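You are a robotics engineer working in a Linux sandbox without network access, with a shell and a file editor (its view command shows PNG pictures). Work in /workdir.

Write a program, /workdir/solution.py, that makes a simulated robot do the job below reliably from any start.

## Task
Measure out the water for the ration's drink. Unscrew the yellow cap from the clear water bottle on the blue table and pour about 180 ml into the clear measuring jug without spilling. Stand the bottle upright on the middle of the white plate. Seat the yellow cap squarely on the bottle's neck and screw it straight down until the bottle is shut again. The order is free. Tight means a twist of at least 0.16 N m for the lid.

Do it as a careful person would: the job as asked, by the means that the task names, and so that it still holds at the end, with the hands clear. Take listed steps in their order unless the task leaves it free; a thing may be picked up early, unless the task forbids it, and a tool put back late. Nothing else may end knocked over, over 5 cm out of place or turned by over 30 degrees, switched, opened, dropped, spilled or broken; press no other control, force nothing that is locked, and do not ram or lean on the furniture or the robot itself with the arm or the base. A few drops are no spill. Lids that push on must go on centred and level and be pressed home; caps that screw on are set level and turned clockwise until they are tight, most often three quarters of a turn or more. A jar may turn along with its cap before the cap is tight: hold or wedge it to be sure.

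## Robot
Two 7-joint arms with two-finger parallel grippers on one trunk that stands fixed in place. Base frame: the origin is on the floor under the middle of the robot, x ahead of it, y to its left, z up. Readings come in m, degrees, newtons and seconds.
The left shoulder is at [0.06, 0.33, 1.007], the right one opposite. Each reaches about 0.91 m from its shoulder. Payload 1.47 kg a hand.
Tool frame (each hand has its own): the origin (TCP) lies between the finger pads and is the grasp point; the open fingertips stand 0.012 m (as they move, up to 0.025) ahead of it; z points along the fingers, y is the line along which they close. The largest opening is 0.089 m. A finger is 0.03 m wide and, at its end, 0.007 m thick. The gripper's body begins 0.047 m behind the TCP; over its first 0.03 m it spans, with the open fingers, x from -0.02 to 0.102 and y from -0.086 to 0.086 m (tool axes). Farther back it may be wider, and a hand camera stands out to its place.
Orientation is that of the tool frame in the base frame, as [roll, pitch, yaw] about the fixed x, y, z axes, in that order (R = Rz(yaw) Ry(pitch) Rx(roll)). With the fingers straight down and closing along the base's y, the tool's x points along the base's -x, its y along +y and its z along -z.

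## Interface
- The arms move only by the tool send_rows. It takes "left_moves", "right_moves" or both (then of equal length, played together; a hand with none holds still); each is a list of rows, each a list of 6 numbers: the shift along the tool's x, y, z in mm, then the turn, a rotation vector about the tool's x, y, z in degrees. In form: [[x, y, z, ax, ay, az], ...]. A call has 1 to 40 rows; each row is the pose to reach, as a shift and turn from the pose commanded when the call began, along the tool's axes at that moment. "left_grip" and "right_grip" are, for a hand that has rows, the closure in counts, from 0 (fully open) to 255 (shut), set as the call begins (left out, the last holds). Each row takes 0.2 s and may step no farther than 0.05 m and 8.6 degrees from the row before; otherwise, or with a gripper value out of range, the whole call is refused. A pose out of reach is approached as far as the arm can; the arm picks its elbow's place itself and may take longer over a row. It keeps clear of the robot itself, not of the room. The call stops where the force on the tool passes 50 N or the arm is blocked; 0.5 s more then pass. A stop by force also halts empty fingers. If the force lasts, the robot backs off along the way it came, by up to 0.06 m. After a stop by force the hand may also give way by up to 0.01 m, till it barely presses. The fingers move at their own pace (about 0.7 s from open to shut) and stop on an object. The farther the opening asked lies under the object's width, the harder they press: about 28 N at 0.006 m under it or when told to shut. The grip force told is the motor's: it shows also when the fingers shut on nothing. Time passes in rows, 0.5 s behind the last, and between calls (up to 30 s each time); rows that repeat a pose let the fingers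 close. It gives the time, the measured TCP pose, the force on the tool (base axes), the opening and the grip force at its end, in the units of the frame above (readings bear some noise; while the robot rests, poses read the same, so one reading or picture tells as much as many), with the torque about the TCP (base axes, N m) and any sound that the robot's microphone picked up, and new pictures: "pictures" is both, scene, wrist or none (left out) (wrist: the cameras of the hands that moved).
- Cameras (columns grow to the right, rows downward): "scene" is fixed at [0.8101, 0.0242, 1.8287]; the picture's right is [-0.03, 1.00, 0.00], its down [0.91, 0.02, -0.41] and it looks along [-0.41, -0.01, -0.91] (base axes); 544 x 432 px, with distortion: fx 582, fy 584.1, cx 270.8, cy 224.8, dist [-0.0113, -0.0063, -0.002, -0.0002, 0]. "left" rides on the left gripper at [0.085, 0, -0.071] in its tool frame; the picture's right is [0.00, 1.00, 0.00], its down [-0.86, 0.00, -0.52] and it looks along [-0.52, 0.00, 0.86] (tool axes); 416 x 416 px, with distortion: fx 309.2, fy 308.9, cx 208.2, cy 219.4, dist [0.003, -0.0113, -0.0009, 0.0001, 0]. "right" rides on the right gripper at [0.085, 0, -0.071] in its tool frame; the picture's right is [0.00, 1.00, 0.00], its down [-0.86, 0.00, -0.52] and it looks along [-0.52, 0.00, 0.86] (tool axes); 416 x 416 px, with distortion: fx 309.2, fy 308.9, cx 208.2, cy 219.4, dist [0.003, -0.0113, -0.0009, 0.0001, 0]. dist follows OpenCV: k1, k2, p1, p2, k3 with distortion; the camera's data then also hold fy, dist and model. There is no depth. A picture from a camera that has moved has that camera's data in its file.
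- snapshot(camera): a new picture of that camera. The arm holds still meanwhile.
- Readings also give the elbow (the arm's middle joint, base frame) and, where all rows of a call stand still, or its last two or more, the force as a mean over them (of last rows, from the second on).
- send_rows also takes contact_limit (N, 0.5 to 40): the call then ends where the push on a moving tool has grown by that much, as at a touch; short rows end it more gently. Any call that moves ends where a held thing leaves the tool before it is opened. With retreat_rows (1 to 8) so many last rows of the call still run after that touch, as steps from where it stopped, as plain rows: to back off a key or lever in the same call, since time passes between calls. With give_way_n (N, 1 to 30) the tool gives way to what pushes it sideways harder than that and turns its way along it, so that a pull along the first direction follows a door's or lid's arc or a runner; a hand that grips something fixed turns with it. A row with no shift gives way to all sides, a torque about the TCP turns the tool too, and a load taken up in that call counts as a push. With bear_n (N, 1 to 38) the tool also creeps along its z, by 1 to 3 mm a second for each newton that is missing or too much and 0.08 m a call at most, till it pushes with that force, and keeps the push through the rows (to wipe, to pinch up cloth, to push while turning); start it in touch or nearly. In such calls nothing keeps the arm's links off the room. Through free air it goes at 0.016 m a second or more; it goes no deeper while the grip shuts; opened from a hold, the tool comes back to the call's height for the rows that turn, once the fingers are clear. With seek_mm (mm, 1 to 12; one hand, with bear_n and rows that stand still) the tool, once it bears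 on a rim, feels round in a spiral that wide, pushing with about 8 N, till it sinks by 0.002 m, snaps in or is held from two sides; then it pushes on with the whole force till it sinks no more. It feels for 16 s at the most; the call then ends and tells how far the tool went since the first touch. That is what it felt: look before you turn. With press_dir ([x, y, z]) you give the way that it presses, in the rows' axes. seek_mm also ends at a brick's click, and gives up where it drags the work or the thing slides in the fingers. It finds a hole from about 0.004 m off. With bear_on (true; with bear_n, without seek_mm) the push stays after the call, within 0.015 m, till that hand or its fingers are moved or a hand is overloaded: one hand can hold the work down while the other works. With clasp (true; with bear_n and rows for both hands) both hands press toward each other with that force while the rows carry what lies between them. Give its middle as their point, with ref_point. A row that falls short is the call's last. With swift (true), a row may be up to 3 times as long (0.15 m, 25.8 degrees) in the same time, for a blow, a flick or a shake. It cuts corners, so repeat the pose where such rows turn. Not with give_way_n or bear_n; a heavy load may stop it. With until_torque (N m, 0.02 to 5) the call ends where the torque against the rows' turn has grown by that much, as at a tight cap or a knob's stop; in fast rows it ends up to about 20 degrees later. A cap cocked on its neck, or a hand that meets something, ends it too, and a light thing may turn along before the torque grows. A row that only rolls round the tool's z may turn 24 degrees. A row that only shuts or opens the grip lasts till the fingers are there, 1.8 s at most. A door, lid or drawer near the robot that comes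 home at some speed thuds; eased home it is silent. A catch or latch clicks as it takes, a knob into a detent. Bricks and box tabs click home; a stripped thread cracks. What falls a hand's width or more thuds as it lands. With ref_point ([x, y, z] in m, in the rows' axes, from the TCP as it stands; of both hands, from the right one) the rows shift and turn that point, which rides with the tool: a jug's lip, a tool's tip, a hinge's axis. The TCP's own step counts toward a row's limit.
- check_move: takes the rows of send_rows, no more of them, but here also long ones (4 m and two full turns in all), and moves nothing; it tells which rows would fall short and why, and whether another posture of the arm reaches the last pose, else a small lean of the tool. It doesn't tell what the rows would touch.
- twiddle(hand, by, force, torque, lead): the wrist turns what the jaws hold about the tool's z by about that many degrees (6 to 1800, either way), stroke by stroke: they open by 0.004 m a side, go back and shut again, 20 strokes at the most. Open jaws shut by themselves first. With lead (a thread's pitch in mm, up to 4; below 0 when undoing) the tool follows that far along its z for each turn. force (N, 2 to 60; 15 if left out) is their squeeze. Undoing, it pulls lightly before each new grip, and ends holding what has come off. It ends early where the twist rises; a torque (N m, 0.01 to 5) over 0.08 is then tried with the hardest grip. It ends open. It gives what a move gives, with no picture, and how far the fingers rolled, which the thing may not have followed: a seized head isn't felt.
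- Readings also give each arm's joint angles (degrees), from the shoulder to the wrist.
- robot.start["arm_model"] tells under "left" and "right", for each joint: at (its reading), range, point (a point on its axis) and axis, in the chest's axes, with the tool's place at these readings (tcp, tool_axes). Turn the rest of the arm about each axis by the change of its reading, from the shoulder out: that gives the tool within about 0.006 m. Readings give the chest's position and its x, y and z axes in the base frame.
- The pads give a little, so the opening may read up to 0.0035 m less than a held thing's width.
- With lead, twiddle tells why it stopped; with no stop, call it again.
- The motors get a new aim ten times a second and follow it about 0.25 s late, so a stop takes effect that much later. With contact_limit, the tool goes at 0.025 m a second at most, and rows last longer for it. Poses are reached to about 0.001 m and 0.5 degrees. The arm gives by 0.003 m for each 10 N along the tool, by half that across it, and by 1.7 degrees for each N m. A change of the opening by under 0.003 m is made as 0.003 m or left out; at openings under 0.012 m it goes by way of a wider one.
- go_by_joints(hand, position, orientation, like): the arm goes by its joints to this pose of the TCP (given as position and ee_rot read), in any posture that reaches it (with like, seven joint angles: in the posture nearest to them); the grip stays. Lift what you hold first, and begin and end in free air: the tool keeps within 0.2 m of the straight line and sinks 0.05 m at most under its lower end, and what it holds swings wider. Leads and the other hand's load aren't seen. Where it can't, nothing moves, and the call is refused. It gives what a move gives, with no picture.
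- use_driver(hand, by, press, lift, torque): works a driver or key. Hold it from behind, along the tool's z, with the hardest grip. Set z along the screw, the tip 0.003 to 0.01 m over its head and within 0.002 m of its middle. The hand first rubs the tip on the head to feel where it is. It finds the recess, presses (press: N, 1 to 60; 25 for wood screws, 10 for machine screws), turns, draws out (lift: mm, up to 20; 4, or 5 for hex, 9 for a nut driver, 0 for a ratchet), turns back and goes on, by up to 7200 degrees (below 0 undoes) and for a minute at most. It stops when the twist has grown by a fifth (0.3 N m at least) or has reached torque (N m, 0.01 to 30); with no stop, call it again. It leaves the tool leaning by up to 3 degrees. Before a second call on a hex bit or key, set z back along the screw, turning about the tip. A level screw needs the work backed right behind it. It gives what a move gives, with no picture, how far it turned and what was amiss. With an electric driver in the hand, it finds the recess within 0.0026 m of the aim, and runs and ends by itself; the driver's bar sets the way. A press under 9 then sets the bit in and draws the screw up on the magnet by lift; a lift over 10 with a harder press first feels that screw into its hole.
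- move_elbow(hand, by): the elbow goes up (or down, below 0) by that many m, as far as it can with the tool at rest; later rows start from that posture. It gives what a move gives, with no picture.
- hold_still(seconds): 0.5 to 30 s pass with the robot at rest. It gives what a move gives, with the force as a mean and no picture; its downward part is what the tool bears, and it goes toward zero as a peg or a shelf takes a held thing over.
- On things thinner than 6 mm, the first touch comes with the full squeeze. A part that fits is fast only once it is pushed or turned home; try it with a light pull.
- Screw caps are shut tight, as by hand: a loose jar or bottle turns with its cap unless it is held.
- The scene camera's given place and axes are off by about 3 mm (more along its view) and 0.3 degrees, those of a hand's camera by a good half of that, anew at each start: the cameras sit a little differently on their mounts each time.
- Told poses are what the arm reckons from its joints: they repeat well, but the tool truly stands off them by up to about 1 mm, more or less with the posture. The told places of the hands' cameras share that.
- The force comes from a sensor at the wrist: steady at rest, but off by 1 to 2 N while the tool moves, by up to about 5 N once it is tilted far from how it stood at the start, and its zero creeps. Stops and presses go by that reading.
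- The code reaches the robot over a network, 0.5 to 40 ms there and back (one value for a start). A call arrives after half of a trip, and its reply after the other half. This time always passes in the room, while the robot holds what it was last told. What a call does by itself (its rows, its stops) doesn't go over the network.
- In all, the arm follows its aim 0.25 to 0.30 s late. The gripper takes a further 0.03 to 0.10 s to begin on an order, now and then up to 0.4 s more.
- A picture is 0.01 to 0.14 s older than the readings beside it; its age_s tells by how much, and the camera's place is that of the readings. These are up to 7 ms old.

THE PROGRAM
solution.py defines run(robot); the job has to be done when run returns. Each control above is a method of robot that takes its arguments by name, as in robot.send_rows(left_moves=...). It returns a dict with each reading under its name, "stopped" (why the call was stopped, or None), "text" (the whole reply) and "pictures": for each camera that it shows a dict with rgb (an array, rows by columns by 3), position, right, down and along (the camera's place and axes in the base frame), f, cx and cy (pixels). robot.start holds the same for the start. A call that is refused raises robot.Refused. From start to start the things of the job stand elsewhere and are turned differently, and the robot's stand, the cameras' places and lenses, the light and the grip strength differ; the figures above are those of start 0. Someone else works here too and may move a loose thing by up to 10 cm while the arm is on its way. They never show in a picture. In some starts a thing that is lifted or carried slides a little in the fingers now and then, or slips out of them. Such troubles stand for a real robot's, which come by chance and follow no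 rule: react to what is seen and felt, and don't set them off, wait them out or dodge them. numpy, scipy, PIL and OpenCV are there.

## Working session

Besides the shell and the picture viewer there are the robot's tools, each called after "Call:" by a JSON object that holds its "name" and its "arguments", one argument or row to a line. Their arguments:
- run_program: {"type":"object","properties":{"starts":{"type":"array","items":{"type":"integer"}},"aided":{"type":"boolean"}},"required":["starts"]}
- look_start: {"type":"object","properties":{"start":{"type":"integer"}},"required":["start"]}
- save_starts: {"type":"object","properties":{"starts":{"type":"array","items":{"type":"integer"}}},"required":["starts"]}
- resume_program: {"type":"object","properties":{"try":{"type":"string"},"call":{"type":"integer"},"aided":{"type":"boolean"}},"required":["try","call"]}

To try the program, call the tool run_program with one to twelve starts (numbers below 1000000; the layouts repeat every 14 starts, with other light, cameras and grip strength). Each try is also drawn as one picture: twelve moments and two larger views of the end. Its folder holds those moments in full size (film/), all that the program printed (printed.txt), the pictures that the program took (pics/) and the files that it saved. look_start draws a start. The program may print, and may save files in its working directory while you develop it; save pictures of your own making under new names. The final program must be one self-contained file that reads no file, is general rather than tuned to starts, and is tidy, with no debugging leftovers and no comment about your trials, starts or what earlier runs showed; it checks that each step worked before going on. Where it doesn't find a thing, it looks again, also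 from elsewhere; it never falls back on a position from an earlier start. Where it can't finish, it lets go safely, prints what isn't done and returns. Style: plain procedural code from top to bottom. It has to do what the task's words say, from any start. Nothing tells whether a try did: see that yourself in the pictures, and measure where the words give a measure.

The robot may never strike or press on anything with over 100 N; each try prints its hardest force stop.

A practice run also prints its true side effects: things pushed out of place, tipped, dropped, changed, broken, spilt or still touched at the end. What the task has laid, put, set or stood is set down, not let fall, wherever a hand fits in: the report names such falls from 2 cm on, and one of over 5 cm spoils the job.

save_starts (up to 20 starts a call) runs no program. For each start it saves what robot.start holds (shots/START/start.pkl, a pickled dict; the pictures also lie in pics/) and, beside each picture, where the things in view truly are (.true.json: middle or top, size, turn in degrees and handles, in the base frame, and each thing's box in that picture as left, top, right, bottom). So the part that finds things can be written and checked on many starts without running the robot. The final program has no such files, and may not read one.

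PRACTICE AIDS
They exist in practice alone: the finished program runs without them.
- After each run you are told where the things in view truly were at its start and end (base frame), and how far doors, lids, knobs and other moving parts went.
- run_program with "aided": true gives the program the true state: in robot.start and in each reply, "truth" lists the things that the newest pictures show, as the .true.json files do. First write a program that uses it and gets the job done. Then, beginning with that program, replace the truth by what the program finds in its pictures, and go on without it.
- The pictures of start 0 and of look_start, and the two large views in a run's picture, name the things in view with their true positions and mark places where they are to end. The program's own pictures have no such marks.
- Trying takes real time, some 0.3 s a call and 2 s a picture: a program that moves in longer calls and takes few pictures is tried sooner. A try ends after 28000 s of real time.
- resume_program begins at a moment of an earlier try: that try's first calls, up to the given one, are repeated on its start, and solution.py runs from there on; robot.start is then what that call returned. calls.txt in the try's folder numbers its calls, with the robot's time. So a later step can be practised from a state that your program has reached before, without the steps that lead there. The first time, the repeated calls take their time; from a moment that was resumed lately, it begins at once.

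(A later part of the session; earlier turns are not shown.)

View /workdir/dev/ends.png

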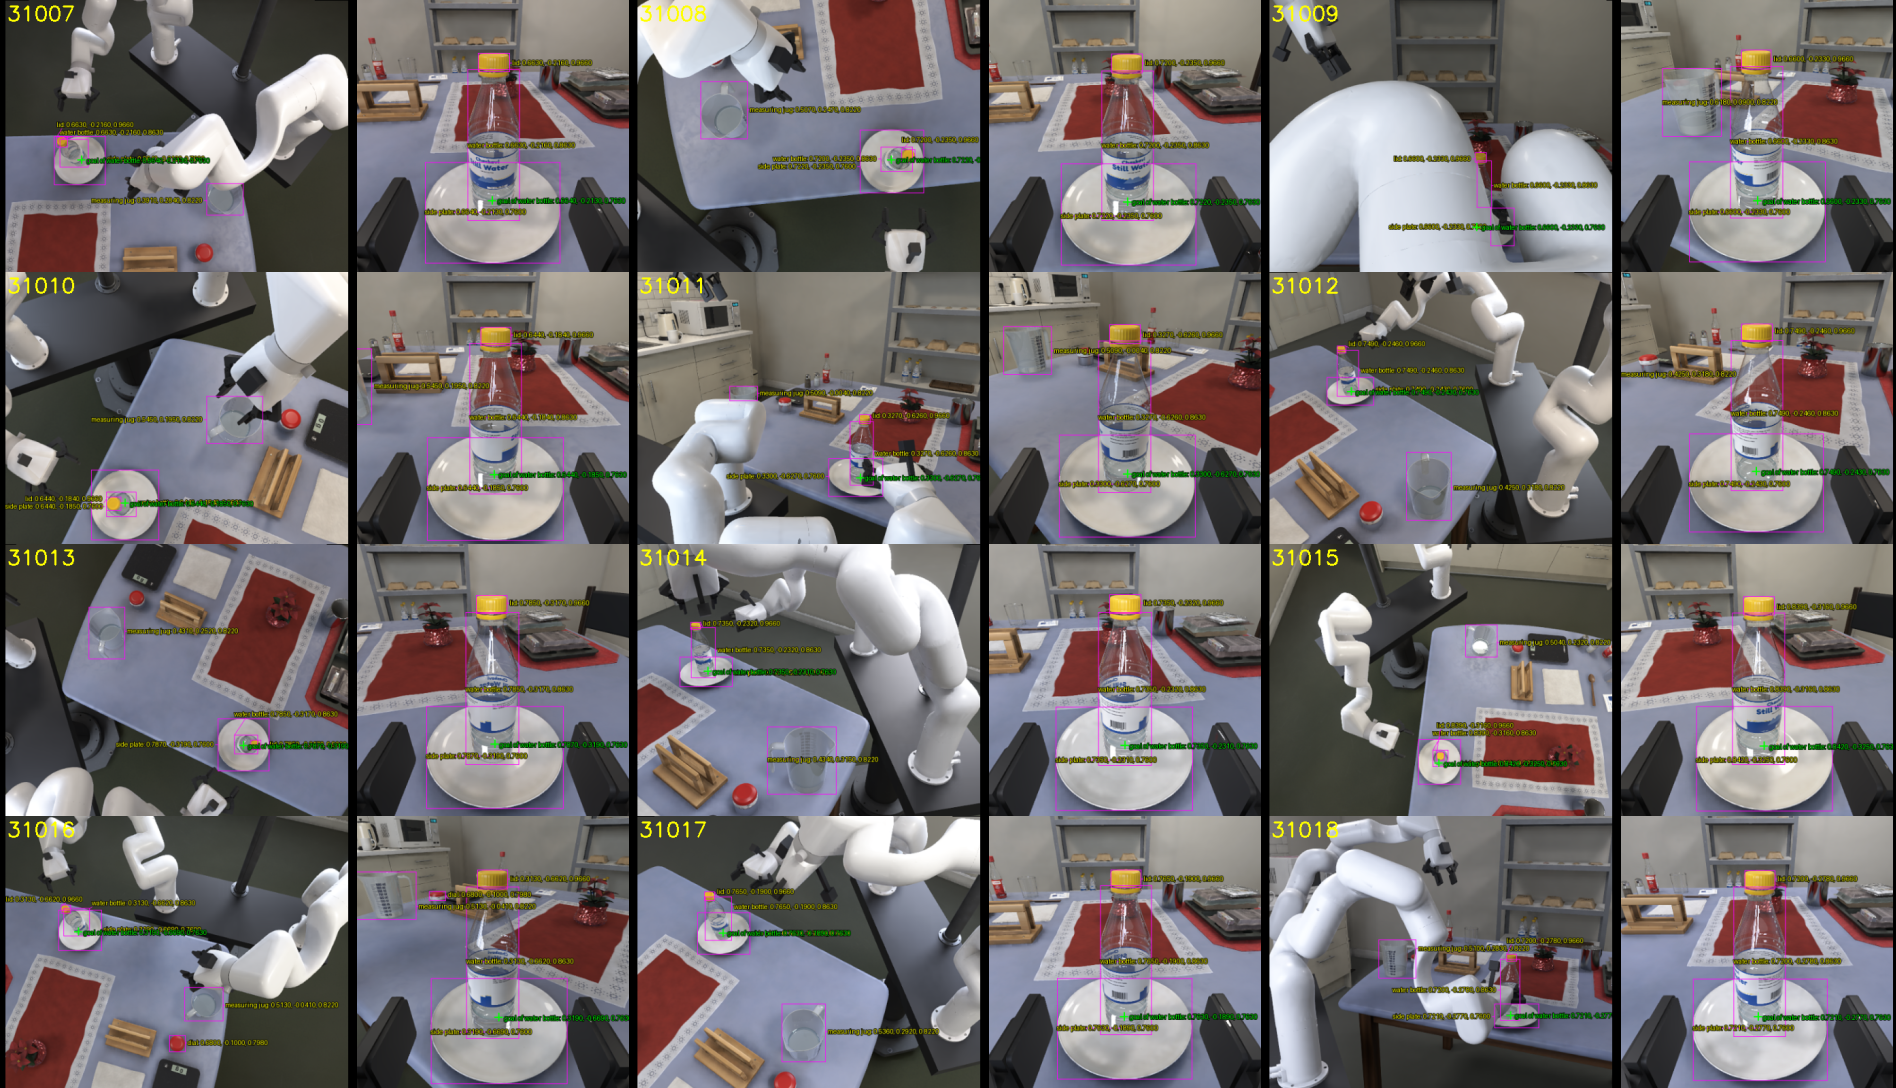

